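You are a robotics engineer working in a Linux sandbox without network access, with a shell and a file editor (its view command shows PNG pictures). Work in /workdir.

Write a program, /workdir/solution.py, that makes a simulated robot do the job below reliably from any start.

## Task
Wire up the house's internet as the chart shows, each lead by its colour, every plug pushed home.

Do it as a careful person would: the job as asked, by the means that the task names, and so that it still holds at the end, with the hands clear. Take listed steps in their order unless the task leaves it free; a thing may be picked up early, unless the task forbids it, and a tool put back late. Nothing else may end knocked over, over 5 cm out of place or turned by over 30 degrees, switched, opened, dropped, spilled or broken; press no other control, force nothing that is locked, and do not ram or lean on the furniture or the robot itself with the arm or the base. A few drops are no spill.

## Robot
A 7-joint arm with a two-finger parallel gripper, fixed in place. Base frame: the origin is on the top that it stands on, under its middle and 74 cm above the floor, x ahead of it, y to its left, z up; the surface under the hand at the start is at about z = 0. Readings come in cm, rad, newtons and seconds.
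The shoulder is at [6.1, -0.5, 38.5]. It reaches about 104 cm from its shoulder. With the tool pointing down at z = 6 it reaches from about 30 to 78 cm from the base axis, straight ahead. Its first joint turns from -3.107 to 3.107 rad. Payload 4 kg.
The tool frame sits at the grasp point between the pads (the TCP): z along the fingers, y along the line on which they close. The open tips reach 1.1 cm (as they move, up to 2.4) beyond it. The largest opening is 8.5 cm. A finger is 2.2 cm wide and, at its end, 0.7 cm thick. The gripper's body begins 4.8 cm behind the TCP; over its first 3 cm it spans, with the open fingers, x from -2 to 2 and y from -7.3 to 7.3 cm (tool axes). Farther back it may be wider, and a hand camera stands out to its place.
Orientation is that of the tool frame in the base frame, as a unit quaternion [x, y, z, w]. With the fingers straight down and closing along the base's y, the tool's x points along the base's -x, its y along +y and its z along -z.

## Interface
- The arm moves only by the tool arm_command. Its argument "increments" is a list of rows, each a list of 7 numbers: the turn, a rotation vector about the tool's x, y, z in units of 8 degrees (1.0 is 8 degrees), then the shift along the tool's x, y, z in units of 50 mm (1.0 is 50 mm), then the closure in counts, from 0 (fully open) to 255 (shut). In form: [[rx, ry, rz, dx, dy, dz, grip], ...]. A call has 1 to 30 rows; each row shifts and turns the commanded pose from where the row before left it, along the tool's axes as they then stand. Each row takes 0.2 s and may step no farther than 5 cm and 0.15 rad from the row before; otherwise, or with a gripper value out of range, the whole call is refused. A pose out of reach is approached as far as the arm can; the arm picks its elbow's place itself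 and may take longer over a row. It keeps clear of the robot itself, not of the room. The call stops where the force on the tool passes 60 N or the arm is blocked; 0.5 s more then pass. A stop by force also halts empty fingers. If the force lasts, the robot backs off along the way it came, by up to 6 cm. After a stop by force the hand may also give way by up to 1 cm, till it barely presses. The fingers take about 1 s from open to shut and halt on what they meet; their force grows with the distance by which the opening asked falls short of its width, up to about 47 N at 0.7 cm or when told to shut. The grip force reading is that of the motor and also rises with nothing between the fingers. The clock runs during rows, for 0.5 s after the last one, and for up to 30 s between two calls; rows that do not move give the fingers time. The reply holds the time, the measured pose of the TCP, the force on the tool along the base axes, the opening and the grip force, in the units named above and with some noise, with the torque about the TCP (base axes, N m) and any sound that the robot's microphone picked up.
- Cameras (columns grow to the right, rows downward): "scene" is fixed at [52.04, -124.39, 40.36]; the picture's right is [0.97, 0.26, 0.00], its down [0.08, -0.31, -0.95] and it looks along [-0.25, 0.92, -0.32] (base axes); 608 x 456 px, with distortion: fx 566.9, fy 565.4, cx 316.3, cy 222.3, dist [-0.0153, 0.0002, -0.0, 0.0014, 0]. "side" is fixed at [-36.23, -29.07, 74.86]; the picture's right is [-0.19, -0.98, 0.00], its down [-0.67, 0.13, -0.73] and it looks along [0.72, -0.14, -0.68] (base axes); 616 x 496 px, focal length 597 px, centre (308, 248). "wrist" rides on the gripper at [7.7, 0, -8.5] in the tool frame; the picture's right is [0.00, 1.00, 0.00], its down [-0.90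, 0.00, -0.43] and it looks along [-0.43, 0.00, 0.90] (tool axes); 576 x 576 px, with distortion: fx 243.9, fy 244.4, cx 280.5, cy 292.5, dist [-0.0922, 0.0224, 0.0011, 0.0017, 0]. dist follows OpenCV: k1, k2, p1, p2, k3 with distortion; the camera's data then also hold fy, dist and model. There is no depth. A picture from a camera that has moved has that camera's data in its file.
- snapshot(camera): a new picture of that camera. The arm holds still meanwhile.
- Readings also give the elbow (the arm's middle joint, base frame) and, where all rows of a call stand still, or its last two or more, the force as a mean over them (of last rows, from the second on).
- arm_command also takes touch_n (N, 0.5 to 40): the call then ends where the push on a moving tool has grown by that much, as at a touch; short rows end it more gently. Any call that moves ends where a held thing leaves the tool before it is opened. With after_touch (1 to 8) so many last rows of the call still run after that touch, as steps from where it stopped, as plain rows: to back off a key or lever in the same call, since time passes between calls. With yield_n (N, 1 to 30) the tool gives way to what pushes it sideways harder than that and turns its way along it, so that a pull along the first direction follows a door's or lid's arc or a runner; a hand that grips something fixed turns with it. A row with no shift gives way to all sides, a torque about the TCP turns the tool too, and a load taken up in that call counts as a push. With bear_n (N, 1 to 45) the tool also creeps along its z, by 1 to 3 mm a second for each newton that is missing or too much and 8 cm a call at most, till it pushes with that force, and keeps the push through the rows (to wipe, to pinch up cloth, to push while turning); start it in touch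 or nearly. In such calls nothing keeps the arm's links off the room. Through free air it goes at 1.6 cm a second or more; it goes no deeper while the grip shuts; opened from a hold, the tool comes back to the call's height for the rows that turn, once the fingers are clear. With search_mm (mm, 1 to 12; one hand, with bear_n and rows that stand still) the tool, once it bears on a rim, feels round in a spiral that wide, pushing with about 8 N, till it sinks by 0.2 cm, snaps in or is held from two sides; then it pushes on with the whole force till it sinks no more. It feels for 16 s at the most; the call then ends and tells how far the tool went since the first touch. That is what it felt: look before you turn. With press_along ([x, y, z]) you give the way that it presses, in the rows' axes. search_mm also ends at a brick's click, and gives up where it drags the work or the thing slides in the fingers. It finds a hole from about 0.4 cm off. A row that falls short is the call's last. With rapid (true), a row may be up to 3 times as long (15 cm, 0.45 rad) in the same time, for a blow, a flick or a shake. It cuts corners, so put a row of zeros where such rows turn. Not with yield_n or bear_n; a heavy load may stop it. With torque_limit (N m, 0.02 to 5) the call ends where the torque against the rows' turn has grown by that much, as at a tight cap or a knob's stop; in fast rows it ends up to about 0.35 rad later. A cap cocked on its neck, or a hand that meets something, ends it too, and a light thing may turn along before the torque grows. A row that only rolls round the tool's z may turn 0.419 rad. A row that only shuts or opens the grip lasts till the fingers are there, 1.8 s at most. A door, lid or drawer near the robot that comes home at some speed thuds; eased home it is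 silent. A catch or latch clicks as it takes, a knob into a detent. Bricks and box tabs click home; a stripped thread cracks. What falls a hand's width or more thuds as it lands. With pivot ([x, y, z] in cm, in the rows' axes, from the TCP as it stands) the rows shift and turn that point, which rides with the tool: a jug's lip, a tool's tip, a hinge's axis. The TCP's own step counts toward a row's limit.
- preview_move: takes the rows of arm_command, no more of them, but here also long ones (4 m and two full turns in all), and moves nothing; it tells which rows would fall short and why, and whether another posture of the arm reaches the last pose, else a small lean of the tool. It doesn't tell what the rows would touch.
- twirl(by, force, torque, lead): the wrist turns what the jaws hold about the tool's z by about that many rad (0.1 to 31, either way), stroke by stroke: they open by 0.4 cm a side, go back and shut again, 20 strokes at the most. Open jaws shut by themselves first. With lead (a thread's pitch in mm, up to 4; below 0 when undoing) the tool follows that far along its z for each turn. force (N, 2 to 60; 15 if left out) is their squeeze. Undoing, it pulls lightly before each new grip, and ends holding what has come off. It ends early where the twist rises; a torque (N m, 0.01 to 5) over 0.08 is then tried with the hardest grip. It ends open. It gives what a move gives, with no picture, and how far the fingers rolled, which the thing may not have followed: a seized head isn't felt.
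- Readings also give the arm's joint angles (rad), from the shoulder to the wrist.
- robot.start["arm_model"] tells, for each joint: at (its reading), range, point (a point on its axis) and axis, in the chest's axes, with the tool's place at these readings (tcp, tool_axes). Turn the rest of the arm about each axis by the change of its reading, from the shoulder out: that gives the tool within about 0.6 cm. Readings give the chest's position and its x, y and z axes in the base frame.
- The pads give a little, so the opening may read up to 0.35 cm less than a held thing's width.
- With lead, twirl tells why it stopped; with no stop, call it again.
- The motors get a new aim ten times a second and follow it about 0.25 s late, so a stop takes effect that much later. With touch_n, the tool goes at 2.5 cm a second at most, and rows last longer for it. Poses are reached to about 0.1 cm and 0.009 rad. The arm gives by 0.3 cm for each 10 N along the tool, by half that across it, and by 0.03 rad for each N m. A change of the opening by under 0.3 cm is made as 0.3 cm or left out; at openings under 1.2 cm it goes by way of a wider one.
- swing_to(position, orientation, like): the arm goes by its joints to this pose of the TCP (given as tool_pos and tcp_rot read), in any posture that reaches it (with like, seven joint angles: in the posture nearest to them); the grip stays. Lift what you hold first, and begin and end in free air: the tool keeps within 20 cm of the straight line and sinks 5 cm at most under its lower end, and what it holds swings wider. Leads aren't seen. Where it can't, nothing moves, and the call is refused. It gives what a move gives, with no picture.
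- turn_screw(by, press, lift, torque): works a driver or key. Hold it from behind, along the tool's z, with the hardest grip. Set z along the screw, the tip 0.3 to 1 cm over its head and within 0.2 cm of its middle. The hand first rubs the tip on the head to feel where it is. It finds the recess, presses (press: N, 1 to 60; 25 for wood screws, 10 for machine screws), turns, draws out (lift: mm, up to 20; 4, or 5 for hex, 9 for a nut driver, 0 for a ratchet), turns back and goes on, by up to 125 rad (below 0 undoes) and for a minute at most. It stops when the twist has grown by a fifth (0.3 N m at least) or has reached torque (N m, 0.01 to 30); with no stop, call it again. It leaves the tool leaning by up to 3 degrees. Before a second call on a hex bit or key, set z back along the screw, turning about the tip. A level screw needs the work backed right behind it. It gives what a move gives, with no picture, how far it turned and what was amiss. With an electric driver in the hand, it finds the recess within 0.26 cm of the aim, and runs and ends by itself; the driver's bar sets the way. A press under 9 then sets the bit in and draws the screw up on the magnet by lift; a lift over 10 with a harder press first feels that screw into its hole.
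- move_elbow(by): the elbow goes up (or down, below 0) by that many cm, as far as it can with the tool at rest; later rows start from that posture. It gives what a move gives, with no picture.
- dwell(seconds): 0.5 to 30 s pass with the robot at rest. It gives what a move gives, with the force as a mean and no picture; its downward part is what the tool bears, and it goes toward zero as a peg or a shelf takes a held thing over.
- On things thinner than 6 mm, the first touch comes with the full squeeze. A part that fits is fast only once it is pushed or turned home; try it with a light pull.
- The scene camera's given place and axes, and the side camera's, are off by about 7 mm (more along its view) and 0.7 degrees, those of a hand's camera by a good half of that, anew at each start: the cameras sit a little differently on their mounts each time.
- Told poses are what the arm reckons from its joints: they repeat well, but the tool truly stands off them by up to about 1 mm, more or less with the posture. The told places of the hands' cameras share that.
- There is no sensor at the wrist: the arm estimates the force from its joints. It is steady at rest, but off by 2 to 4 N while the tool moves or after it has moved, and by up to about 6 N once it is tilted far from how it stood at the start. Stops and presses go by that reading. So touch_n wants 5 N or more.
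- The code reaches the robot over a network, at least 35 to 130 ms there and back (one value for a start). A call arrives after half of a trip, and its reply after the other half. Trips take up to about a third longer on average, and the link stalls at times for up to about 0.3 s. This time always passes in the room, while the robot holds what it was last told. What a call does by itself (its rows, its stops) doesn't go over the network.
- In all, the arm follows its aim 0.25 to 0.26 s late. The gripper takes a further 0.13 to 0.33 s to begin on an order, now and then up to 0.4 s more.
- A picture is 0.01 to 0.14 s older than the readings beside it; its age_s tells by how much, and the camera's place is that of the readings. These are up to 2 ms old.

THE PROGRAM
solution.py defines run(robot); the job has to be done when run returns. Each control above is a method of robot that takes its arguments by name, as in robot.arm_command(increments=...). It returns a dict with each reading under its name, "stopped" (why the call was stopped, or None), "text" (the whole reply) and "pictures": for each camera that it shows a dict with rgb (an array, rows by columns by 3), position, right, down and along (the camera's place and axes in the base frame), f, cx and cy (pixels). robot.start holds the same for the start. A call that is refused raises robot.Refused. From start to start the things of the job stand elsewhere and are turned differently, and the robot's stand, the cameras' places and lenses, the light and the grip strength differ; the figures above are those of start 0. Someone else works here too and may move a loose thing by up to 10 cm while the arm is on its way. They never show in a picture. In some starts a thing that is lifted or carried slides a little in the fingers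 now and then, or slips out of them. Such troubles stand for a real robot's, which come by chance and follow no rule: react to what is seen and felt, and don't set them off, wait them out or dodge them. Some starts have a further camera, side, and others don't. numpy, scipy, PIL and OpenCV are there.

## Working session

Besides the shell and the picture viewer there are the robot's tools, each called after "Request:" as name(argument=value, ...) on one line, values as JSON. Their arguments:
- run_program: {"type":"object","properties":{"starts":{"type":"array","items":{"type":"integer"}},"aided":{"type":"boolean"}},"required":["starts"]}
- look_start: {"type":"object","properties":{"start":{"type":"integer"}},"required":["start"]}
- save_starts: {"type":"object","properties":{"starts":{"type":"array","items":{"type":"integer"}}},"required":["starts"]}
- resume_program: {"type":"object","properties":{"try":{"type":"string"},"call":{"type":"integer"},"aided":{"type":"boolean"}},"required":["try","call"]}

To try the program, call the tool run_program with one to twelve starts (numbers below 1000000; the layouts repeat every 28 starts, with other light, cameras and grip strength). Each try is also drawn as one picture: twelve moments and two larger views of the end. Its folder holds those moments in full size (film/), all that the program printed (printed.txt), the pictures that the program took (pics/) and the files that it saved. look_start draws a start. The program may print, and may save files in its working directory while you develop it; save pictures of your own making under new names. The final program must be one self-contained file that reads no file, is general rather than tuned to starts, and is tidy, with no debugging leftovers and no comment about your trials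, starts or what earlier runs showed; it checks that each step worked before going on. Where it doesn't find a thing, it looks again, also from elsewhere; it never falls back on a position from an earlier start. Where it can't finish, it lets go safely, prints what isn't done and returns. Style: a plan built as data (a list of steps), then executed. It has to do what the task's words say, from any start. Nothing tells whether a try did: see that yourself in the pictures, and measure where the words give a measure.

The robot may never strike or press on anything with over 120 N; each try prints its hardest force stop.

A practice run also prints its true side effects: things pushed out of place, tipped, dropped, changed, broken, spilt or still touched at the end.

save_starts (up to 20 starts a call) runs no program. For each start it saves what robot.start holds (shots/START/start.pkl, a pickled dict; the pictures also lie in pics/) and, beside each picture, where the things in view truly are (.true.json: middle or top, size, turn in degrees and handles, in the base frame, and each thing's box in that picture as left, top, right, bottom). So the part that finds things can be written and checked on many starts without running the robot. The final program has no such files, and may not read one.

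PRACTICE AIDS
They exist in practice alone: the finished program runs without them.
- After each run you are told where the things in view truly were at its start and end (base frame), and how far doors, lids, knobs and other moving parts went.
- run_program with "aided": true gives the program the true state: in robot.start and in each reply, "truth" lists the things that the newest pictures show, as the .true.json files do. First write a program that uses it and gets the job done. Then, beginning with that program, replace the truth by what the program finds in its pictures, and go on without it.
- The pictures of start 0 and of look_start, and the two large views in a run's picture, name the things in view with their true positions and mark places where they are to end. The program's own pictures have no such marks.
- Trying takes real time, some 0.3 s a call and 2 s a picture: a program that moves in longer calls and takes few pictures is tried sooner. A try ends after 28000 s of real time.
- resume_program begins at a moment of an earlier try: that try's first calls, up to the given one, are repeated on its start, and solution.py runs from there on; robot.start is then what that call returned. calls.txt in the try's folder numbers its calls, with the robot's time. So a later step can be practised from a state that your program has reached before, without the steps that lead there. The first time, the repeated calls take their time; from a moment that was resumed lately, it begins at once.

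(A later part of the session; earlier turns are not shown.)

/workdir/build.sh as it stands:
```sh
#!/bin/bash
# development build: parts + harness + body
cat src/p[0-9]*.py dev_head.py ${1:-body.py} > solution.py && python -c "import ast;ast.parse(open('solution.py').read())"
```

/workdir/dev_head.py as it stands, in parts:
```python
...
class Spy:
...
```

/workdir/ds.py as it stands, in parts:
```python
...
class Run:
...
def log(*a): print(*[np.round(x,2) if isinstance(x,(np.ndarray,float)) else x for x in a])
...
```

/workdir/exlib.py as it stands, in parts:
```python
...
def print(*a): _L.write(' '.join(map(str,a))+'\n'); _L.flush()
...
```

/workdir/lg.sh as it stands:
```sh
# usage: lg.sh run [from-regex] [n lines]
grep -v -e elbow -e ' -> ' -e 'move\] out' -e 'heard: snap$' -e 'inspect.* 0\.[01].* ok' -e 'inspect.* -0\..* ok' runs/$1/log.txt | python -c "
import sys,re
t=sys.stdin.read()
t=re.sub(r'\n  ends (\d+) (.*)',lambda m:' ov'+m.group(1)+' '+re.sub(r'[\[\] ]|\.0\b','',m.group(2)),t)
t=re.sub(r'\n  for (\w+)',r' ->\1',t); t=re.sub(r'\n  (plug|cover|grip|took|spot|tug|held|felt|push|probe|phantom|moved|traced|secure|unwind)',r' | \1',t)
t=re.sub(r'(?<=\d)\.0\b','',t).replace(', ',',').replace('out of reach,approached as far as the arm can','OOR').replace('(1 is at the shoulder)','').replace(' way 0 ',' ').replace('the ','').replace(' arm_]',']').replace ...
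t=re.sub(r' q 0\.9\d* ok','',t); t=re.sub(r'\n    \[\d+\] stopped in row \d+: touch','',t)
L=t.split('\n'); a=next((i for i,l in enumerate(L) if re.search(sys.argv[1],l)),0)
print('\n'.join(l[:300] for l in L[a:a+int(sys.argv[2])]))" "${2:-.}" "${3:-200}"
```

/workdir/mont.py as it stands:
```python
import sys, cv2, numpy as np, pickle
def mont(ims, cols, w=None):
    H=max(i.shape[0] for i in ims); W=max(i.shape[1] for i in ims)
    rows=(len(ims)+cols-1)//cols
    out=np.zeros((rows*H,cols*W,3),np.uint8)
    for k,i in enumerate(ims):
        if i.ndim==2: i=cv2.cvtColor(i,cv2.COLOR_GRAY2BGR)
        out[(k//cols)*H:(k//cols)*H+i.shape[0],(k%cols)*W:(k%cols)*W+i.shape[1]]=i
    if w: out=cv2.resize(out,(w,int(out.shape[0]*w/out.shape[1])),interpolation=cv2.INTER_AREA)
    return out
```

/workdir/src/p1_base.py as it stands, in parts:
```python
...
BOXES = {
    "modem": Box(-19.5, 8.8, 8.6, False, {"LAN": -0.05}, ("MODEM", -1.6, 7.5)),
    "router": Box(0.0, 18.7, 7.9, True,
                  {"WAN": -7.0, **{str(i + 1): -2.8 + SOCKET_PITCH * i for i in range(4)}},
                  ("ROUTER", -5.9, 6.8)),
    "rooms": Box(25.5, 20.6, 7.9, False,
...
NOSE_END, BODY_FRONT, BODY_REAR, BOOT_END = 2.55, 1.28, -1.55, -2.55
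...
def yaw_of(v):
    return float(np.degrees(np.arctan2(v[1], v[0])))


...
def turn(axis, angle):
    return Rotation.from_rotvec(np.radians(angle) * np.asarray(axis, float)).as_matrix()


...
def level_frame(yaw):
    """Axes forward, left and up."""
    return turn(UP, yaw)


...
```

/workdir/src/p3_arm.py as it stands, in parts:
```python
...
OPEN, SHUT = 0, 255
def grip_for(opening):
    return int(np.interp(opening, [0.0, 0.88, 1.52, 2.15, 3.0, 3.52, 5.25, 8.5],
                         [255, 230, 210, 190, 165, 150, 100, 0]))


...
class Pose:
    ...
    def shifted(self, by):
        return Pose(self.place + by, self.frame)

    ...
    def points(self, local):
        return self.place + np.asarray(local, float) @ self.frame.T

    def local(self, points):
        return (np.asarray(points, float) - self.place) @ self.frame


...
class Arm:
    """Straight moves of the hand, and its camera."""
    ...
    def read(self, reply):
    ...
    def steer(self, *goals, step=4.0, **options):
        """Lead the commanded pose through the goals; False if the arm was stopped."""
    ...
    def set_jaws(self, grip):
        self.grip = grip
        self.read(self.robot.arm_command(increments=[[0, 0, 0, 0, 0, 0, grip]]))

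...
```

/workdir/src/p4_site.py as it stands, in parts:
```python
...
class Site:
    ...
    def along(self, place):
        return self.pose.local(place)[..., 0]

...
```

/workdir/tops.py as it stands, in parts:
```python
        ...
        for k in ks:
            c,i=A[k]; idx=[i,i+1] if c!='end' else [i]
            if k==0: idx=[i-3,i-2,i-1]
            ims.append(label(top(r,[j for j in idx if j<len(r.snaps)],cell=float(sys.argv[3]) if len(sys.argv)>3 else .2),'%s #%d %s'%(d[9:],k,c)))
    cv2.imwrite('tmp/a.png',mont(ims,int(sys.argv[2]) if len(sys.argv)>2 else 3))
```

View /workdir/runs/016_start3/film.png

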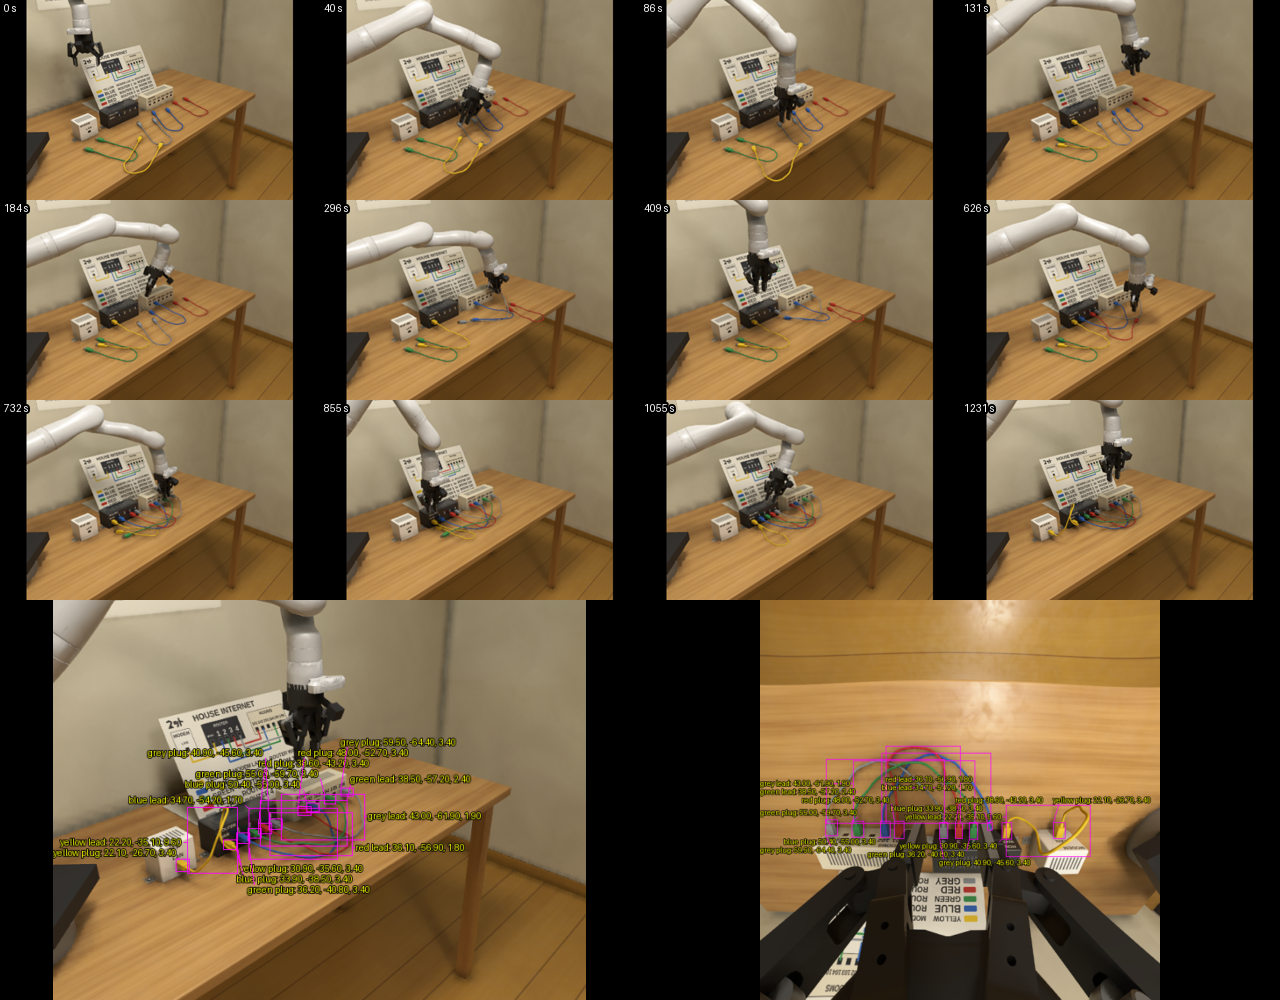

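```bash
cd /workdir && ./lg.sh 016_start3; echo; ./lg.sh 016_start9; cat ds.py | head -50
```

```text
  ends 2 [[-6,-18],[-4,-28]] 
yellow t 35 snap 13 call 33 ASIDE ov2 -6,-18,-4,-28 ->LAN | plug [-5.8,-17.6,0.8] [-57,2,3] | grip 0 body SHIFT cost 1.6   | spot [-17.8,-15] -25 c 1 ov3 -18,-15,-4,-28
yellow t 79 snap 20 call 67  ov2 -18,-15,-4,-28 ->WAN | plug [-3.4,-27.8,0.9] [-63,-2,4] q 0.78 ok | grip 0 body in cost 0.05   ov2 15,-4,23,-7
blue t 131 snap 27 call 104  ov2 15,-4,23,-7 ->102 | plug [22.7,-7.7,0.7] [-23,1,-0] | grip 0 body in cost 0  
blue t 180 snap 36 call 147 ASIDE ov2 15,-3 ->1 | plug [15,-3.4,0.8] [-9,1,-2] q 0.88 ok | grip 0 body SHIFT cost 1.61   | spot [4.5,-13.5] 0 c 0.94
red t 221 snap 44 call 182 ASIDE ov2 32,-5,40,-6 ->3 | plug [31.8,-4.7,0.6] [-10,-0,-0] | grip 41 boot SHIFT cost 2.1   | spot [31.8,-16.5] -25 c 0.99
grey t 265 snap 52 call 218  ov2 10,-11,3,-8 ->106 | plug [9.9,-10.9,0.6] [-21,0,1] q 0.84 ok | grip 23 boot in cost 1.36  
    [246] stopped in row 4: arm was blocked | push 1.21 3  | secure 0.26 ok
    [269] stopped in row 4: arm was blocked | push 1.17 3  | secure 0.22 ok
grey t 349 snap 62 call 280  | unwind [-1.01,1.11,0.12,1.26,-1.37,0.61,-0.08] ov2 5,-7 ->4 | plug [5.3,-7.4,0.6] [55,-1,-4] q 0.89 ok | grip 0 body in cost 0  
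blue t 415 snap 73 call 335  ov2 9,-6 ->1 | plug [9.3,-6.3,0.7] [37,3,-2] q 0.83 ok | cover 0.1 | grip 17 boot in cost 1.26 way 0.01 slide [1.9 0.5] 
red t 469 snap 81 call 377  ov2 31,-16,37,-13 ->3 | plug [31.4,-15.7,0.6] [-10,0,-2] | grip 23 boot in cost 1.36   | push 0.94 38  | secure 0.26 TRUE d=[-0.31,-0.05,0.05] yaw+1 tilt88
    [433] stopped in row 3: arm was blocked | push 1.16 2  | secure 0.26 TRUE d=[-0.24,0.02,0.05] yaw-2 tilt88
    [456] stopped in row 3: arm was blocked | push 1.16 3  | secure 0.22 TRUE d=[-0.24,0.02,0.05] yaw-1 tilt88
red t 583 snap 95 call 467  ov2 30,-13 ->101 | plug [29.7,-12.8,0.6] [-62,1,6] | cover 0.22 | grip [-13.5,-0.2] cable SHIFT cost 2.67 way 0.03   | tug [-10,-10] to [18,-21] c 1.35
red t 619 snap 100 call 493  ov2 17,-18 ->101 | plug [17.5,-18.3,0.7] [-63,1,4] | grip 0 body in cost 0.1  
green t 675 snap 111 call 542  ov2 -18,-6,-25,-8 ->104 | plug [-17.9,-5.5,0.6] [19,1,-2] | grip 20 boot in cost 1.16  
green t 735 snap 117 call 578  ov2 -7,-12 ->2 | plug [-7.8,-11.5,0.8] [77,4,-5] | cover 0.56 | grip 28 body SHIFT cost 1.78 slide [-1.9 -0.5] 
green t 768 snap 123 call 606  ov2 -8,-12 ->2 | plug [-8.5,-11.9,0.8] [85,7,-2] | cover 0.77 | grip 47 body SHIFT cost 2.03 slide [-1.9 -0.5] 
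green t 802 snap 129 call 635  | unwind [-1.72,0.81,-0.63,2.06,-2.13,-0.47,-0.54] ov2 -9,-12 ->2 | plug [-9.1,-12,0.9] [88,7,-3] | cover 0.69 | grip 29 nose SHIFT cost 2.08 slide [-1.9  0.5] 
green t 845 snap 135 call 667  ov2 -8,-10 ->2 | plug [-7.9,-10.4,1] [78,11,-4] | cover 0.65 | grip 38 body SHIFT cost 2.48 slide [-1.4  1.4] 
green t 877 snap 141 call 694  ov2 -9,-9 ->2 | plug [-9,-9,0.9] [78,15,-4] | cover 0.66 | grip 34 nose SHIFT cost 2.58 slide [-1.4  1.4]  | took 1.57
green t 910 snap 147 call 722  ov2 -10,-7 ->2 | plug [-9.9,-7.8,1.1] [77,18,-4] | cover 0.66 | grip [-7,-0] cable SHIFT cost 2.26   | took 0.32 | tug [7,-12] to [-0,-16] c 1.97
green t 946 snap 152 call 748  ov2 -1,-19 ->2 | plug [-1.1,-18.8,1.1] [83,2,4] | cover 0.12 | grip 11 body in cost 1.67 way 0.11 slide [-2.5 -2.5]  | push 0.32 18  | push 0.02 13  | push 0.31 15  | push 1.21 37  | probe 0 0.28 | secure 0.58 TRUE d=[-0.61,-0.1,0.05] yaw+1 tilt88 | push 1.04 47  | sec
yellow t 1093 snap 168 call 870  ov2 -5,-4 ->LAN | plug [-5.4,-3.5,0.6] [-22,0,1] q 0.72 ok | cover 2.13 | grip 18 boot in cost 1.43 way 0.02 slide [-4.8 -1.3] 
  inspect red 3 0.3 TRUE d=[-0.24,-0.12,-0.05] yaw+1 tilt90 | secure 0.26 TRUE d=[-0.24,-0.12,-0.05] yaw+1 tilt90 | push 1.43 26 snap
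  inspect grey 106 0.22 ok
END seated 10 True t 1230.8 snaps 199


  ends 2 [[5,-11],[-2,-10]] 
yellow t 38 snap 14 call 35 ASIDE ov2 5,-11,-2,-10 ->LAN | plug [-2.4,-10.4,0.6] [-5,0,-0] q 0.89 ok | grip 0 body SHIFT cost 1.6   | spot [-12.9,-12] 0 c 0.68 ov2 5,-11,-13,-12
green t 78 snap 20 call 63 ASIDE ov2 -7,-5,-15,-4 ->104 | plug [-7.5,-5.4,0.7] [-9,1,0] | grip 0 body SHIFT cost 1.6   | spot [-6.1,-19.5] -25 c 1.27
yellow t 119 snap 26 call 92  ov2 -17,-18,5,-11 ->WAN | plug [5,-10.8,0.6] [-26,-0,2] | grip 0 body in cost 0   ov2 16,-12,22,-13
blue t 171 snap 33 call 131  ov2 16,-12,22,-13 ->102 | plug [22.5,-13.4,0.7] [-15,0,-1] q 0.88 ok | grip 0 body in cost 0  
blue t 223 snap 42 call 174 ASIDE ov2 13,-4 ->1 | plug [13.2,-4.5,0.7] [3,0,-1] q 0.89 ok | grip 26 body SHIFT cost 1.6   | spot [4.2,-13.5] 0 c 0.8
red t 266 snap 50 call 208 ASIDE ov2 32,-9,40,-8 ->3 | plug [31.9,-8.7,0.6] [2,1,-4] | grip 30 boot SHIFT cost 1.8   | spot [34.9,-12] 0 c 0.56
grey t 310 snap 58 call 245  ov2 10,-10,2,-8 ->106 | plug [9.8,-10.4,0.7] [-19,1,2] q 0.85 ok | grip 0 body in cost 0  
grey t 360 snap 63 call 275  ov2 -0,-15 ->4 | plug [0.1,-14.8,1] [88,3,-26] | grip 3 body in cost 0.73 way 0.13   | took 1.73 | spot [9.1,-18] 25 c 1.02
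grey t 399 snap 69 call 303  | unwind [-0.95,1.11,-0.73,1.37,0.47,1.15,-0.94] ov2 6,-15 ->4 | plug [6,-14.5,0.7] [70,0,-7] | grip 9 body in cost 1.12 way 0.18  
blue t 462 snap 80 call 353  ov2 9,-6 ->1 | plug [8.5,-5.9,0.7] [42,4,0] q 0.81 ok | cover 2.18 | grip 19 boot in cost 1.54 way 0.03 slide [3.5 0. ]  | held TRUE d=[-0.04,-0.05,0.04] yaw-4 tilt92 | push 0.08 18  | probe 0.16 0
red t 526 snap 88 call 401  ov2 40,-9,35,-12 ->3 | plug [34.7,-11.9,0.7] [-1,1,-3] | grip 0 body in cost 0  
red t 583 snap 94 call 439  ov2 30,-11 ->101 | plug [30.1,-11.5,0.6] [-53,1,4] | cover 0.45 | grip [-13.5,0.8] cable SHIFT cost 2.64 way 0.02   | tug [-9,-10] to [19,-20] c 1.43
red t 621 snap 99 call 465  ov2 18,-18 ->101 | plug [18,-18.1,0.7] [-59,1,4] | grip 0 body in cost 0.04  
green t 681 snap 110 call 515  ov2 -17,-9,-4,-19 ->104 | plug [-3.8,-19,0.6] [-49,1,2] | cover 0.24 | grip 28 body SHIFT cost 1.78 slide [1.7 1. ] 
green t 716 snap 115 call 542  ov2 -17,-9,-2,-18 ->104 | plug [-2.2,-17.9,0.7] [-49,1,1] | grip 0 body in cost 0.25  
green t 777 snap 122 call 583  ov2 -7,-16 ->2 | plug [-7,-15.7,0.7] [69,2,-2] | grip 0 body in cost 0  
yellow t 834 snap 132 call 629  ov2 5,-13 ->LAN | plug [4.6,-12.4,1] [54,12,-4] q 0.86 ok | cover 1.64 | grip [-6.9,-7.2] cable SHIFT cost 2.91 way 0.06   | took 0.32 | tug [4,-7] to [9,-13] c 10.3
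  TROUBLE STOP 9: force on tool changed by as much [15.4,-14.5,3.9]
yellow t 865 snap 135 call 650  ov2 -2,-13 ->LAN | plug [-2.5,-12.6,0.7] [47,1,-5] | grip 6 body in cost 0.5  
END seated 10 True t 952 snaps 153

import pickle,glob,os,sys,json,time
from mont import mont
exec(''.join(open(f).read() for f in sorted(glob.glob('src/p[0-9]*.py'))))
class Run:
    def __init__(s,d):
        s.d=d=sorted(glob.glob('runs/'+d))[-1] if not d.startswith('runs') else d
        s.rec=pickle.load(open(d+'/rec.pkl','rb')); s.notes=s.rec['notes']; s.snaps=s.rec['snaps']
        s.files=[f for f in sorted(glob.glob(d+'/pics/*.png'),key=lambda f:int(os.path.basename(f).split('_')[0])) if not os.path.basename(f).startswith('000')]
        st=[n for n in s.notes if n['kind']=='site']
        s.mount=np.zeros(6)
        if st:
            s.mount=st[0]['mount']; s.site=Site({k:Front(BOXES[k],*v) for k,v in st[0]['fronts'].items()})
    def view(s,i):
        p=dict(s.snaps[i]['pic']); p['rgb']=cv2.imread(s.files[i])[:,:,::-1].copy(); return View(p).remount(s.mount)
    def of(s,kind): return [n for n in s.notes if n['kind']==kind]
def crop(v,c,r=45,z=2,img=None):
    x,y=np.round(v.project(c)).astype(int); im=v.rgb[:,:,::-1] if img is None else img
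    im=cv2.copyMakeBorder(np.ascontiguousarray(im),300,300,300,300,0)
    return cv2.resize(im[y+300-r:y+300+r,x+300-r:x+300+r],None,fx=z,fy=z,interpolation=cv2.INTER_CUBIC)
def label(im,t): cv2.putText(im,str(t),(3,14),0,.5,(255,0,255),1); return im
def _sight(r,i):
    s=r.snaps[i]; hand=Pose(np.array(s['tool'][0],float),Rotation.from_quat(s['tool'][1]).as_matrix())
    return Sight(r.view(i),hand,s['width'],r.site)
Run.sight=_sight
PAL={'yellow':(0,220,240),'green':(0,200,0),'red':(0,0,255),'blue':(255,80,0),'grey':(200,200,200)}
def painted(s):
    im=sum(s.colour[c][...,None]*np.array(PAL[c]) for c in COLOURS)+s.fingers[...,None]*np.array([60,0,60])+s.devices[...,None]*np.array([0,40,40])
    return np.clip(im,0,255).astype(np.uint8)
def outline(im,v,plug,col=(255,0,255),z=1,o=(0,0)):
    for sh in (BODY_SHAPE,BOOT_SHAPE,NOSE_SHAPE):
        p=((v.project(plug.points(sh))-o+.5)*z-.5); cv2.polylines(im,[cv2.convexHull((p*16).astype(np.int32))],True,col,1,cv2.LINE_AA,4)
    return im
def cropfit(v,plug,r=42,z=2,img=None):
    o=np.round(v.project(plug.place))-r
    return outline(crop(v,plug.place,r,z,img),v,plug,z=z,o=o)
def ypr(p): return np.round(Rotation.from_matrix(p.frame).as_euler('ZYX',degrees=True),1)
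def log(*a): print(*[np.round(x,2) if isinstance(x,(np.ndarray,float)) else x for x in a])
def note(*a,**k): pass
def trace(*a,**k): pass
```

```bash
cd /workdir && python - <<'E'
import re
s=open('tops.py').read()
s=s.replace("""            c,i=A[k]; idx=[i,i+1] if c!='end' else [i]
            if k==0: idx=[i-3,i-2,i-1]
""","""            c,i=A[k]; idx=[i]
            if c!='end':
                hi=lambda j: j<len(r.snaps) and r.snaps[j]['pic']['position'][2]>27.5
                while hi(i): i+=1
                idx=[]
                while i>0 and hi(i-1): i-=1; idx.append(i)
""")
open('tops.py','w').write(s)
E
python tops.py "[('016_start1',[0,4,5,6,7,8,9,10,11,12,18,20,21,22,23])]" 3 0.19
```

```text
(no output)
```

View /workdir/tmp/a.png

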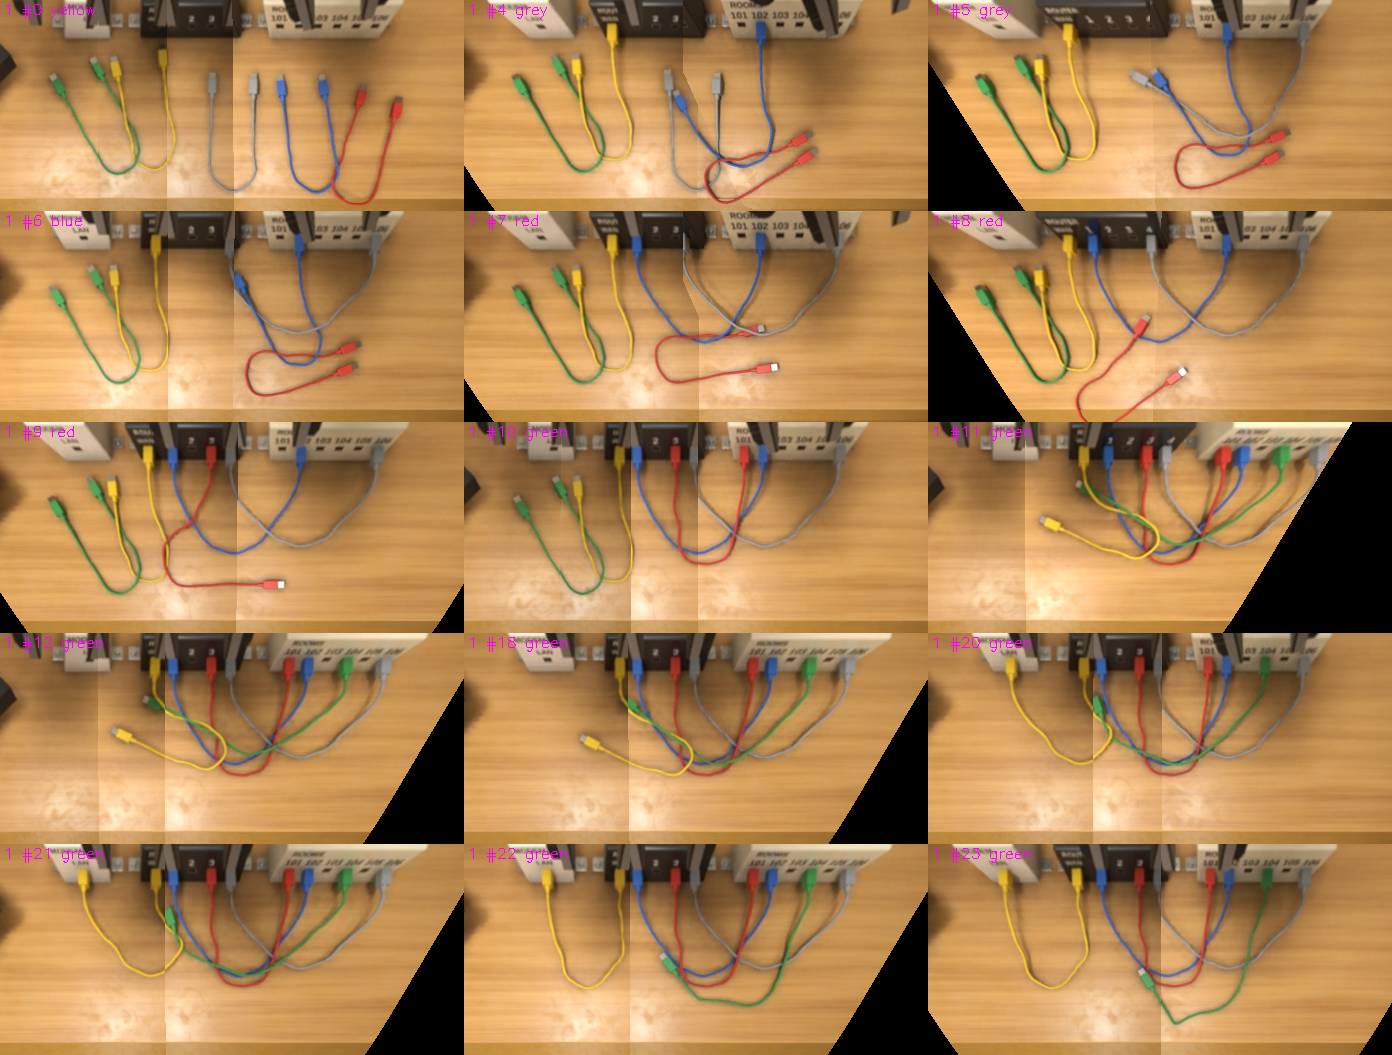

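```bash
cd /workdir && cat > t_push.py <<'E'
from ds import *
r=Run(sys.argv[1]); a,b=int(sys.argv[2]),int(sys.argv[3])
for c in r.rec['calls']:
    if a<=c[0]<=b:
        p=r.site.pose.local(np.array(c[3])); f=np.array(c[5])@r.site.pose.frame
        if p[2]<7.2:
            R=r.site.pose.frame.T@Rotation.from_quat(c[4]).as_matrix()@np.diag([-1,1,-1.]); e=Rotation.from_matrix(R).as_euler('ZYX',degrees=True)-[90,0,0]
            print(c[0],'t%.1f'%c[2],p.round(2),e.round(1),'F',f.round(0),'w',c[6],(c[9] or '')[:40])
E
python t_push.py 016_start3 238 272; echo; python t_push.py 016_start3 402 458; grep -n "inspect" runs/016_start3/log.txt | head -30
```

```text
238 t301.0 [32.91 -4.95  5.48] [ -0.2  -0.  -21.4] F [-0. -3. -1.] w 0.91 
239 t302.2 [32.86 -4.73  5.54] [ -0.5   0.2 -21.5] F [ 1. -7. -2.] w 0.91 
240 t303.3 [32.87 -4.46  5.53] [ -0.7   0.4 -21.6] F [  2. -10.  -2.] w 0.91 
241 t304.5 [32.82 -4.38  5.59] [ -1.    0.7 -21.6] F [  2. -14.  -2.] w 0.91 
242 t305.6 [32.76 -4.28  5.57] [ -1.2   1.  -21.7] F [  2. -19.  -1.] w 0.91 
243 t306.8 [32.75 -4.22  5.57] [ -1.5   1.3 -21.6] F [  3. -23.  -1.] w 0.91 
244 t308.2 [32.72 -4.2   5.59] [ -1.9   1.6 -21.8] F [  3. -28.  -1.] w 0.91 
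245 t309.6 [32.7  -4.03  5.62] [ -2.    2.  -21.8] F [  4. -32.  -1.] w 0.91 
246 t311.5 [32.71 -3.99  5.62] [ -2.2   2.6 -21.8] F [ 0. -3. -1.] w 0.91 stopped in row 4: the arm was blocked; t
247 t312.2 [32.71 -4.01  5.61] [ -2.2   2.5 -21.8] F [ 0. -2. -1.] w 0.91 
248 t313.4 [32.71 -3.99  5.61] [ -2.2   2.5 -21.8] F [ 0. -2. -1.] w 1.57 
261 t327.9 [32.99 -4.27  5.51] [ -0.    0.2 -20.7] F [ 0. -1.  2.] w 1.44 
262 t329.4 [32.96 -4.24  5.47] [ -0.    0.2 -20.7] F [-0. -1.  3.] w 0.88 
263 t330.6 [32.91 -4.22  5.5 ] [ -0.5   0.5 -20.8] F [ 1. -7.  3.] w 0.88 
264 t331.7 [32.87 -4.21  5.51] [ -0.8   0.8 -20.8] F [  1. -12.   2.] w 0.88 
265 t332.9 [32.84 -4.19  5.54] [ -1.1   1.3 -20.9] F [  2. -17.   2.] w 0.88 
266 t334.1 [32.81 -4.16  5.57] [ -1.6   1.6 -20.9] F [  4. -21.   2.] w 0.88 
267 t335.4 [32.8  -4.14  5.57] [ -1.8   1.8 -21. ] F [  5. -26.   2.] w 0.88 
268 t336.8 [32.79 -4.12  5.57] [ -2.2   2.4 -21. ] F [  4. -31.   2.] w 0.88 
269 t338.6 [32.8  -4.08  5.57] [ -2.4   3.  -21. ] F [ 1. -3.  2.] w 0.88 stopped in row 4: the arm was blocked; t
270 t339.4 [32.79 -4.09  5.56] [ -2.4   2.9 -21. ] F [ 1. -3.  2.] w 0.88 
271 t340.9 [32.79 -4.09  5.56] [ -2.4   2.9 -21. ] F [ 1. -2.  2.] w 1.6 

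402 t507.5 [ 3.03 -5.95  5.47] [ -0.5  -0.2 -21.5] F [-0.  1.  2.] w 0.91 
403 t508.3 [ 3.14 -5.89  5.46] [  0.   -0.7 -21.1] F [-0.  1.  2.] w 0.91 
404 t509.9 [ 3.11 -5.14  5.54] [ -0.1  -0.3 -21.1] F [-1. -4.  2.] w 0.88 
405 t511.0 [ 3.09 -4.91  5.56] [ -0.6  -0.  -21.3] F [-0. -9.  3.] w 0.88 
406 t512.2 [ 3.1  -4.65  5.55] [ -0.8   0.3 -21.3] F [  0. -13.   2.] w 0.88 
407 t513.4 [ 3.1  -4.53  5.55] [ -1.1   0.6 -21.3] F [ -0. -19.   1.] w 0.88 
408 t514.5 [ 3.08 -4.5   5.59] [ -1.4   1.  -21.3] F [ -1. -25.   2.] w 0.88 
409 t515.7 [ 3.07 -4.38  5.58] [ -2.    1.5 -21.3] F [ -1. -32.   2.] w 0.88 
410 t516.9 [ 3.06 -4.34  5.61] [ -2.5   2.  -21.4] F [ -1. -38.   1.] w 0.88 
411 t518.2 [ 3.07 -4.35  5.59] [ -2.3   1.8 -21.1] F [ 1. -2.  0.] w 0.88 
412 t519.4 [ 3.08 -4.36  5.69] [ -2.3   1.8 -21.1] F [ 0. -1.  2.] w 1.6 
425 t535.1 [ 3.78 -2.27  5.45] [  0.3 -10.2   0.1] F [ 1. -1.  3.] w 2.11 
426 t536.5 [ 3.79 -2.26  5.46] [ -0.3 -10.1   0.3] F [2. 0. 2.] w 1.6 
427 t537.7 [ 3.77 -2.26  5.49] [-0.5 -9.6  0.2] F [ 2. -8.  2.] w 1.6 
428 t538.8 [ 3.76 -2.23  5.52] [-0.8 -9.2  0. ] F [  3. -15.   2.] w 1.6 
429 t540.0 [ 3.75 -2.21  5.54] [-0.9 -8.6 -0. ] F [  2. -21.   2.] w 1.6 
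430 t541.2 [ 3.74 -2.2   5.54] [-1.3 -8.   0. ] F [  1. -27.   2.] w 1.6 
431 t542.3 [ 3.73 -2.18  5.55] [-1.4 -7.8 -0. ] F [  0. -33.   2.] w 1.6 
432 t543.5 [ 3.73 -2.17  5.55] [-1.5 -7.6 -0.1] F [  2. -41.   2.] w 1.6 
433 t545.1 [ 3.71 -2.11  5.56] [-1.8 -7.2 -0.1] F [ 1. -2.  3.] w 1.6 stopped in row 3: the arm was blocked; t
434 t545.9 [ 3.71 -2.13  5.55] [-1.8 -7.3 -0.2] F [ 1. -2.  3.] w 1.6 
435 t547.4 [ 3.71 -2.11  5.54] [-1.7 -6.7 -0.1] F [ 0. -1.  1.] w 2.37 
448 t562.1 [ 3.78 -2.26  5.56] [ 0.  -9.8 -0.1] F [-1. -2.  3.] w 2.16 
449 t563.5 [ 3.79 -2.26  5.56] [ 0.  -9.9 -0.1] F [-1. -2.  3.] w 1.6 
450 t564.6 [ 3.78 -2.25  5.58] [-0.2 -9.5 -0.1] F [-1. -9.  3.] w 1.6 
451 t565.8 [ 3.76 -2.23  5.59] [-0.4 -9.3 -0.1] F [ -1. -14.   3.] w 1.6 
452 t567.0 [ 3.75 -2.21  5.61] [-0.6 -8.7 -0.2] F [ -1. -21.   3.] w 1.6 
453 t568.1 [ 3.75 -2.19  5.6 ] [-0.9 -8.2 -0.1] F [ -1. -28.   3.] w 1.6 
454 t569.3 [ 3.74 -2.18  5.61] [-1.  -8.1 -0.2] F [ -1. -35.   3.] w 1.6 
455 t570.5 [ 3.73 -2.16  5.61] [-1.1 -7.8 -0.3] F [ -2. -41.   3.] w 1.6 
456 t572.1 [ 3.71 -2.11  5.62] [-1.3 -7.2 -0.4] F [ 0. -3.  3.] w 1.6 stopped in row 3: the arm was blocked; t
457 t572.9 [ 3.7  -2.12  5.62] [-1.3 -7.4 -0.4] F [-1. -2.  3.] w 1.6 
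458 t574.1 [ 3.7  -2.12  5.62] [-1.3 -7.4 -0.4] F [-1. -2.  3.] w 2.37 
155:  inspect yellow LAN -0.06 ok
156:  inspect yellow WAN -0.02 ok
157:  inspect blue 1 -0.02 ok
158:  inspect green 2 -0.06 ok
159:  inspect red 3 0.3 TRUE d=[-0.24, -0.12, -0.05] yaw+1 tilt90
163:  inspect grey 4 0.02 ok
164:  inspect red 101 -0.02 ok
165:  inspect blue 102 -0.02 ok
166:  inspect green 104 0.02 ok
167:  inspect grey 106 0.18 ok
168:  inspect yellow LAN -0.02 ok
169:  inspect yellow WAN -0.02 ok
170:  inspect blue 1 -0.06 ok
171:  inspect green 2 -0.06 ok
172:  inspect red 3 -0.1 ok
173:  inspect grey 4 0.02 ok
174:  inspect red 101 -0.02 ok
175:  inspect blue 102 0.02 ok
176:  inspect green 104 0.02 ok
177:  inspect grey 106 0.22 ok
```

```bash
cd /workdir && for s in 0 1 3 9; do grep -c "heard: snap" runs/016_start$s/log.txt; done; cat > t_snap.py <<'E'
from ds import *
import re
for d in sorted(sum([glob.glob('runs/%s_*'%a) for a in sys.argv[1:]],[])):
    try: r=Run(d)
    except Exception: continue
    t=open(d+'/log.txt').read(); sn=[int(m.group(1)) for m in re.finditer(r'\[(\d+) \w+\] heard: snap',t)]
    C={c[0]:c for c in r.rec['calls']}; out=[]
    for n in sn:
        if n not in C or n-1 not in C: continue
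        f=[-(np.array(C[k][5])@r.site.pose.frame)[1] for k in (n-1,n)]
        out.append('%d'%f[0]+('b' if C[n][6]<1.2 else ''))
    print(d[5:],' '.join(out))
E
python t_snap.py 014 016; python - <<'E'
import pickle,numpy as np
exec(open('ds.py').read())
r=Run('016_start3')
for t in r.snaps[-1]['truth']:
    if 'plug' in t['name']: print(t['name'],r.site.pose.local(np.array(t['centre'])).round(2),t['yaw'],t['tilt'])
print(r.snaps[-1]['truth'][1])
E
```

```text
10
10
9
10
014_start0 8b 16 18 11 9 24b 13 13 20 16
014_start1 15b 17 12 7 9 28 10 18
014_start12 35 21 16 14b 44 12
014_start13 13 17 16 13 17 23 20 51 24 16
014_start15 15
014_start2 11b 23 27 15 18 13
014_start20 23b 14 13 7 12b 15 29 43 11
014_start23 14b 18 21 9 24 10 9 18
014_start25 13b 12 18 10 23b 16 8b 19 14 13
014_start3 17b 21 30 18 18 14 21
014_start7 24b 19 13 21 28 34 20
014_start9 21 10 15b
016_start0 24 34 12b 27 15 9b 9 17 10 18
016_start1 31 14 16b 18 12 17 8 8 18 18b
016_start3 13 12 34 18b 15 11b 45 25b 20
016_start9 12 14 13 10 16b 11 11 20 18 14
yellow plug [-19.48  -1.18   3.4 ] -45.0 90
yellow plug [-6.97 -1.21  3.4 ] -44.0 90
blue plug [-2.8  -1.13  3.4 ] -45.0 90
blue plug [20.54 -1.06  3.4 ] -46.0 90
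green plug [ 0.46 -1.12  3.4 ] -45.0 90
green plug [27.11 -1.11  3.4 ] -46.0 90
red plug [ 3.85 -1.11  3.4 ] -45.0 89
red plug [17.21 -1.14  3.4 ] -46.0 90
grey plug [ 7.17 -1.17  3.4 ] -43.0 90
grey plug [33.62 -1.23  3.4 ] -48.0 89
{'name': 'yellow plug', 'centre': [22.1, -26.7, 3.4], 'size': [1.6, 1.4, 5.1], 'yaw': -45.0, 'tilt': 90, 'foot_top_z': [2.7, 4.1]}
```

```bash
cd /workdir && cat > mkpush.py <<'E'
# builds a body that tests the push from the pre-touch pose of a recorded insertion
from ds import *
import re
cases={}
for d in sorted(glob.glob('runs/014_*')+glob.glob('runs/016_*')):
    try: r=Run(d)
    except Exception: continue
    C=r.rec['calls']
    for k in range(1,len(C)):
        f=[-(np.array(C[j][5])@r.site.pose.frame)[1] for j in (k-1,k)]
        p=r.site.pose.local(np.array(C[k][3]))
        if f[1]>29 and f[0]<=29 and p[2]<7 and p[1]>-6:
            j=k
            while r.site.pose.local(np.array(C[j-1][3]))[1]<r.site.pose.local(np.array(C[j][3]))[1]+0.03 and -(np.array(C[j][5])@r.site.pose.frame)[1]>-5 and np.linalg.norm(np.array(C[j][3])-C[j-1][3])<0.6 and C[j][6]<1.7 and C[j-1][6]<1.7: j-=1
            if C[j-1][6]>1.7 or np.linalg.norm(np.array(C[j][3])-C[j-1][3])<0.6: continue
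            j-=1
            sock=min([(n,l) for n in BOXES for l in BOXES[n].sockets],key=lambda s:abs(r.site.along(r.site.seat(s).place)-p[0]))
            seat=r.site.seat(sock)
            print(d[5:],'call',C[j][0],sock[1],'w',C[j][6],r.site.pose.local(np.array(C[j][3])).round(2),[int(-(np.array(C[i][5])@r.site.pose.frame)[1]) for i in range(j,min(j+11,len(C)))])
            cases[tuple(np.round(C[j][3],2))]=(seat.place.round(3).tolist(),round(yaw_of(seat.frame[:,0]),3))
open('cases.py','w').write('CASES=%r\n'%{tuple(float(x) for x in k):v for k,v in cases.items()})
E
python mkpush.py
```

```text
014_start1 call 1009 2 w 1.58 [ 0.54 -3.91  5.51] [0, 2, 9, 13, 19, 28, 30, 3, 0, -1, 0]
014_start12 call 63 106 w 1.6 [33.77 -3.93  5.65] [1, 5, 8, 13, 17, 23, 29, 32, 34, 4, -1]
014_start12 call 63 106 w 1.6 [33.77 -3.93  5.65] [1, 5, 8, 13, 17, 23, 29, 32, 34, 4, -1]
014_start12 call 183 102 w 1.6 [20.54 -3.97  5.52] [1, 5, 9, 13, 19, 26, 32, 38, 45, 4, -1]
014_start12 call 183 102 w 1.6 [20.54 -3.97  5.52] [1, 5, 9, 13, 19, 26, 32, 38, 45, 4, -1]
014_start12 call 349 3 w 1.6 [ 3.8  -3.93  5.48] [1, 4, 7, 15, 23, 30, 39, 44, 41, 5, 4]
014_start13 call 58 106 w 1.6 [33.7  -3.9   5.43] [0, 4, 7, 11, 14, 20, 27, 32, 2, -2, 0]
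014_start13 call 58 106 w 1.6 [33.7  -3.9   5.43] [0, 4, 7, 11, 14, 20, 27, 32, 2, -2, 0]
014_start13 call 325 104 w 1.6 [27.16 -3.93  5.52] [0, 3, 7, 10, 16, 22, 27, 33, 39, 2, -2]
014_start13 call 325 104 w 1.6 [27.16 -3.93  5.52] [0, 3, 7, 10, 16, 22, 27, 33, 39, 2, -2]
014_start13 call 522 WAN w 1.6 [-6.9  -3.83  5.64] [-1, 1, 15, 28, 40, 51, 42, 1, 0, 0, 0]
014_start2 call 152 1 w 1.59 [-2.74 -4.02  5.54] [1, 6, 8, 14, 20, 27, 29, 4, 3, 0, 0]
014_start20 call 361 101 w 1.6 [17.17 -3.9   6.11] [0, 2, 6, 10, 16, 22, 28, 34, 37, 40, 3]
014_start20 call 361 101 w 1.6 [17.17 -3.9   6.11] [0, 2, 6, 10, 16, 22, 28, 34, 37, 40, 3]
014_start20 call 414 104 w 1.6 [27.12 -4.25  5.56] [-1, 3, 5, 11, 15, 21, 27, 32, 2, -3, 0]
014_start20 call 414 104 w 1.6 [27.12 -4.25  5.56] [-1, 3, 5, 11, 15, 21, 27, 32, 2, -3, 0]
014_start20 call 466 2 w 1.65 [ 0.43 -3.81  6.01] [1, 1, 9, 18, 25, 32, 35, 36, 35, 3, 2]
014_start20 call 616 LAN w 1.6 [-19.4   -4.63   6.37] [0, 1, 10, 17, 25, 25, 29, 30, 2, 0, -1]
014_start3 call 85 4 w 1.6 [ 7.13 -3.91  5.5 ] [0, 3, 8, 11, 18, 24, 30, 36, 42, 4, -1]
014_start3 call 85 4 w 1.6 [ 7.13 -3.91  5.5 ] [0, 3, 8, 11, 18, 24, 30, 36, 42, 4, -1]
014_start3 call 168 102 w 1.6 [20.48 -3.88  5.53] [0, 1, 5, 9, 14, 20, 24, 30, 31, 1, 0]
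014_start3 call 761 3 w 0.88 [ 2.98 -6.16  5.6 ] [1, 2, 7, 11, 16, 22, 27, 31, 2, -2, 8]
014_start3 call 770 3 w 0.88 [ 2.97 -4.57  5.65] [-2, 8, 14, 20, 26, 32, 1, 1, 1, 0, -1]
014_start7 call 67 106 w 0.93 [33.59 -5.66  5.67] [1, 2, 8, 13, 18, 23, 28, 33, 3, 2, 2]
014_start7 call 360 101 w 1.6 [17.29 -3.89  5.59] [0, 4, 5, 10, 16, 21, 27, 34, 35, 2, 0]
016_start0 call 125 102 w 1.6 [20.62 -4.    5.61] [0, 0, 3, 8, 13, 17, 22, 28, 34, -1, -3]
016_start0 call 248 4 w 1.6 [ 7.07 -3.82  5.49] [0, 3, 9, 14, 19, 27, 31, 2, 1, 0, 0]
016_start1 call 56 WAN w 1.58 [-7.01 -3.98  5.52] [0, 2, 5, 15, 22, 31, 35, 0, 0, 0, 0]
016_start3 call 237 106 w 0.91 [32.87 -5.79  5.53] [0, 3, 7, 9, 13, 18, 22, 27, 31, 2, 2]
016_start3 call 259 106 w 1.44 [31.01 -4.22 10.6 ] [0, 0, 1, 6, 11, 16, 21, 26, 31, 3, 2]
016_start3 call 310 4 w 1.6 [ 7.1  -3.82  5.5 ] [0, 2, 7, 10, 16, 22, 27, 34, 37, 4, 0]
016_start3 call 403 3 w 0.91 [ 3.14 -5.89  5.46] [-1, 4, 8, 12, 18, 24, 31, 37, 1, 0, 1]
016_start3 call 801 2 w 1.6 [ 0.49 -4.29  6.37] [0, 6, 11, 16, 21, 27, 35, 37, 4, 1, 0]
```

```bash
cd /workdir && cat > body_push.tmpl <<'E'

def run(robot):
    robot = Spy(robot); arm = Arm(robot); arm.grip = SHUT; arm.heard_snap = False
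    key = min(CASES, key=lambda k: np.linalg.norm(arm.pose.place - k))
    seat = Pose(np.array(CASES[key][0]), level_frame(CASES[key][1]))
    inward = seat.frame[:, 0]
    touch = arm.pose.shifted(0.6 * inward)
    nose = touch.local(seat.points([BODY_FRONT, 0, 0]))
    f0 = arm.force @ seat.frame
    def state(tag):
        d = seat.local(arm.pose.points(nose)) - [BODY_FRONT, 0, 0]
        e = np.degrees(Rotation.from_matrix(arm.pose.frame @ touch.frame.T).as_rotvec()) @ seat.frame
        print(tag, d.round(2), e.round(1), (arm.force @ seat.frame - f0).round(0), 'SNAP' * arm.heard_snap, (arm.stopped or '')[18:40])
        return d[0], -arm.force @ inward
    def turned(pose, spin):
        pivot = pose.points(nose)
        return Pose(pivot + spin @ (pose.place - pivot), spin @ pose.frame)
    arm.steer(touch.shifted(0.4 * inward), step=0.2); state('in')
    for k in range(12):
        side = (arm.force @ seat.frame - f0) * [0, 1, 1]
        side = np.sign(side) * np.clip(np.abs(side) - 1.5, 0, None)
        aim = turned(arm.aim, touch.frame @ arm.pose.frame.T).shifted(0.5 * inward + RELIEF * seat.frame @ side)
        arm.steer(aim, step=0.2)
        depth, force = state('push')
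        if arm.heard_snap or arm.stopped or force > 26: break
    if not arm.heard_snap and not arm.stopped:
        base = arm.aim
        for amp in (1.5, 3.0):
            for axis in ((0, 0, 1), (0, 0, -1), (0, 1, 0), (0, -1, 0)):
                arm.steer(turned(base, turn(seat.frame @ axis, amp)), step=0.3); state('wig %s %s' % (axis, amp))
                if arm.heard_snap or arm.stopped: break
            if arm.heard_snap or arm.stopped: break
    arm.steer(arm.pose, step=1.0); state('relax')
    arm.set_jaws(grip_for(2.3))
E
(cat cases.py; echo "RELIEF = 0.03"; cat body_push.tmpl) > body_push.py; ./build.sh body_push.py
```

```text
(no output)
```

Request:
resume_program(try="014_start12", call=63)

```text
start 12: the program ran to its end; ended at 100 s after 9 calls; force stops 0; side effects: none; picture: runs/017_start12/film.png
truly, at the start (base frame, cm): yellow lead middle [43.9, -31.8, 0.5]; yellow plug middle [37.2, -20.9, 0.7], turned 16.0 degrees; yellow plug middle [44.8, -19.5, 0.7], turned 15.0 degrees; blue lead middle [64.3, -26.2, 0.4]; blue plug middle [56.1, -16.6, 0.7], turned 22.0 degrees; blue plug middle [63.6, -13.6, 0.7], turned 22.0 degrees; green lead middle [17.0, -30.2, 0.4]; green plug middle [15.8, -17.7, 0.7], turned -13.0 degrees; green plug middle [23.6, -19.4, 0.7], turned -13.0 degrees; red lead middle [75.3, -26.8, 0.4]; red plug middle [68.5, -16.2, 0.7], turned 14.0 degrees; red plug middle [76.3, -14.2, 0.7], turned 14.0 degrees; grey lead middle [45.7, -24.3, 0.4]; grey plug middle [40.4, -12.7, 0.7], turned 6.0 degrees; grey plug middle [48.5, -12.1, 0.7], turned 7.0 degrees; wiring chart middle [52.8, 18.7, 13.3], turned 3.0 degrees
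truly, at the end (base frame, cm): yellow lead middle [46.3, -31.1, 0.4]; yellow plug middle [37.2, -20.9, 0.7], turned 18.0 degrees; yellow plug middle [52.6, -18.1, 0.7], turned -7.0 degrees; blue lead middle [64.3, -26.2, 0.4]; blue plug middle [56.1, -16.6, 0.7], turned 22.0 degrees; blue plug middle [63.6, -13.6, 0.7], turned 22.0 degrees; green lead middle [17.0, -30.2, 0.4]; green plug middle [15.8, -17.7, 0.7], turned -13.0 degrees; green plug middle [23.6, -19.4, 0.7], turned -13.0 degrees; red lead middle [75.3, -26.8, 0.4]; red plug middle [68.5, -16.2, 0.7], turned 14.0 degrees; red plug middle [76.3, -14.2, 0.7], turned 14.0 degrees; grey lead middle [62.3, -21.2, 1.3]; grey plug middle [45.5, -15.4, 0.7], turned 51.0 degrees; grey plug middle [72.8, -8.3, 3.4], turned 0.0 degrees; wiring chart middle [52.8, 18.7, 13.3], turned 3.0 degrees
in [ 0.3   0.04 -0.1 ] [0.1 0.2 0. ] [-5. -0. -3.]  
push [ 0.41  0.04 -0.12] [ 0.   0.5 -0.1] [-8.  1. -2.]  
push [ 0.76  0.06 -0.14] [ 0.3  0.1 -0.2] [-10.  -1.  -1.]  
push [ 0.85  0.07 -0.11] [-0.1  0.1 -0.2] [-14.  -1.  -2.]  
push [ 0.86  0.07 -0.11] [-0.   0.5  0.2] [-18.  -1.  -2.]  
push [ 1.15  0.06 -0.12] [-0.2  0.1 -0.2] [-20.   0.  -3.]  
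push [ 1.37  0.05 -0.11] [-0.2  0.  -0. ] [-23.  -0.  -3.] SNAP 
relax [ 1.37  0.03 -0.11] [0.2 0.1 0. ] [-4. -0. -3.] SNAP
```

Request:
resume_program(try="014_start3", call=85)

```text
start 3: the program ran to its end; ended at 125 s after 9 calls; force stops 0; side effects: none; picture: runs/018_start3/film.png
truly, at the start (base frame, cm): yellow lead middle [6.3, -48.4, 0.4]; yellow plug middle [20.2, -48.0, 0.7], turned -102.0 degrees; yellow plug middle [14.7, -56.9, 0.8], turned -108.0 degrees; blue lead middle [34.8, -61.9, 0.4]; blue plug middle [44.4, -53.7, 0.7], turned -68.0 degrees; blue plug middle [47.4, -61.2, 0.7], turned -68.0 degrees; green lead middle [11.4, -39.9, 0.4]; green plug middle [12.9, -27.4, 0.7], turned -25.0 degrees; green plug middle [20.2, -30.9, 0.7], turned -25.0 degrees; red lead middle [48.4, -75.6, 0.4]; red plug middle [55.9, -65.4, 0.7], turned -55.0 degrees; red plug middle [60.5, -72.0, 0.7], turned -55.0 degrees; grey lead middle [23.6, -55.7, 0.4]; grey plug middle [32.8, -47.0, 0.7], turned -64.0 degrees; grey plug middle [36.0, -54.3, 0.7], turned -66.0 degrees; wiring chart middle [66.6, -34.7, 13.3], turned -45.0 degrees
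truly, at the end (base frame, cm): yellow lead middle [6.4, -48.4, 0.4]; yellow plug middle [20.2, -48.0, 0.7], turned -102.0 degrees; yellow plug middle [14.8, -57.0, 0.7], turned -110.0 degrees; blue lead middle [34.8, -61.9, 0.4]; blue plug middle [44.4, -53.7, 0.7], turned -68.0 degrees; blue plug middle [47.4, -61.2, 0.7], turned -68.0 degrees; green lead middle [11.4, -39.9, 0.4]; green plug middle [12.9, -27.4, 0.7], turned -25.0 degrees; green plug middle [20.2, -30.9, 0.7], turned -25.0 degrees; red lead middle [48.4, -75.6, 0.4]; red plug middle [55.9, -65.4, 0.7], turned -55.0 degrees; red plug middle [60.5, -72.0, 0.7], turned -55.0 degrees; grey lead middle [43.1, -61.8, 2.1]; grey plug middle [40.9, -45.5, 3.4], turned -45.0 degrees; grey plug middle [59.7, -64.3, 3.4], turned -47.0 degrees; wiring chart middle [66.6, -34.7, 13.3], turned -45.0 degrees
in [ 0.27  0.01 -0.  ] [-0.   0.3 -0.2] [-4.  1. -3.]  
push [ 0.41 -0.02 -0.01] [-0.1  0.4 -0.3] [-8.  2. -2.]  
push [ 0.73  0.02 -0.03] [0.1 0.1 0. ] [-10.   1.  -3.]  
push [ 0.78  0.01 -0.04] [ 0.1  0.5 -0.1] [-15.   1.  -3.]  
push [ 0.89  0.   -0.04] [-0.3  0.1 -0.2] [-19.   1.  -1.]  
push [ 0.89 -0.   -0.04] [ 0.   0.6 -0.1] [-24.   1.  -2.]  
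push [ 1.34  0.   -0.06] [-0.  -0.4 -0.2] [-24.   2.  -2.] SNAP 
relax [ 1.34  0.   -0.05] [ 0.1 -0.4 -0.2] [-4.  0. -4.] SNAP
```

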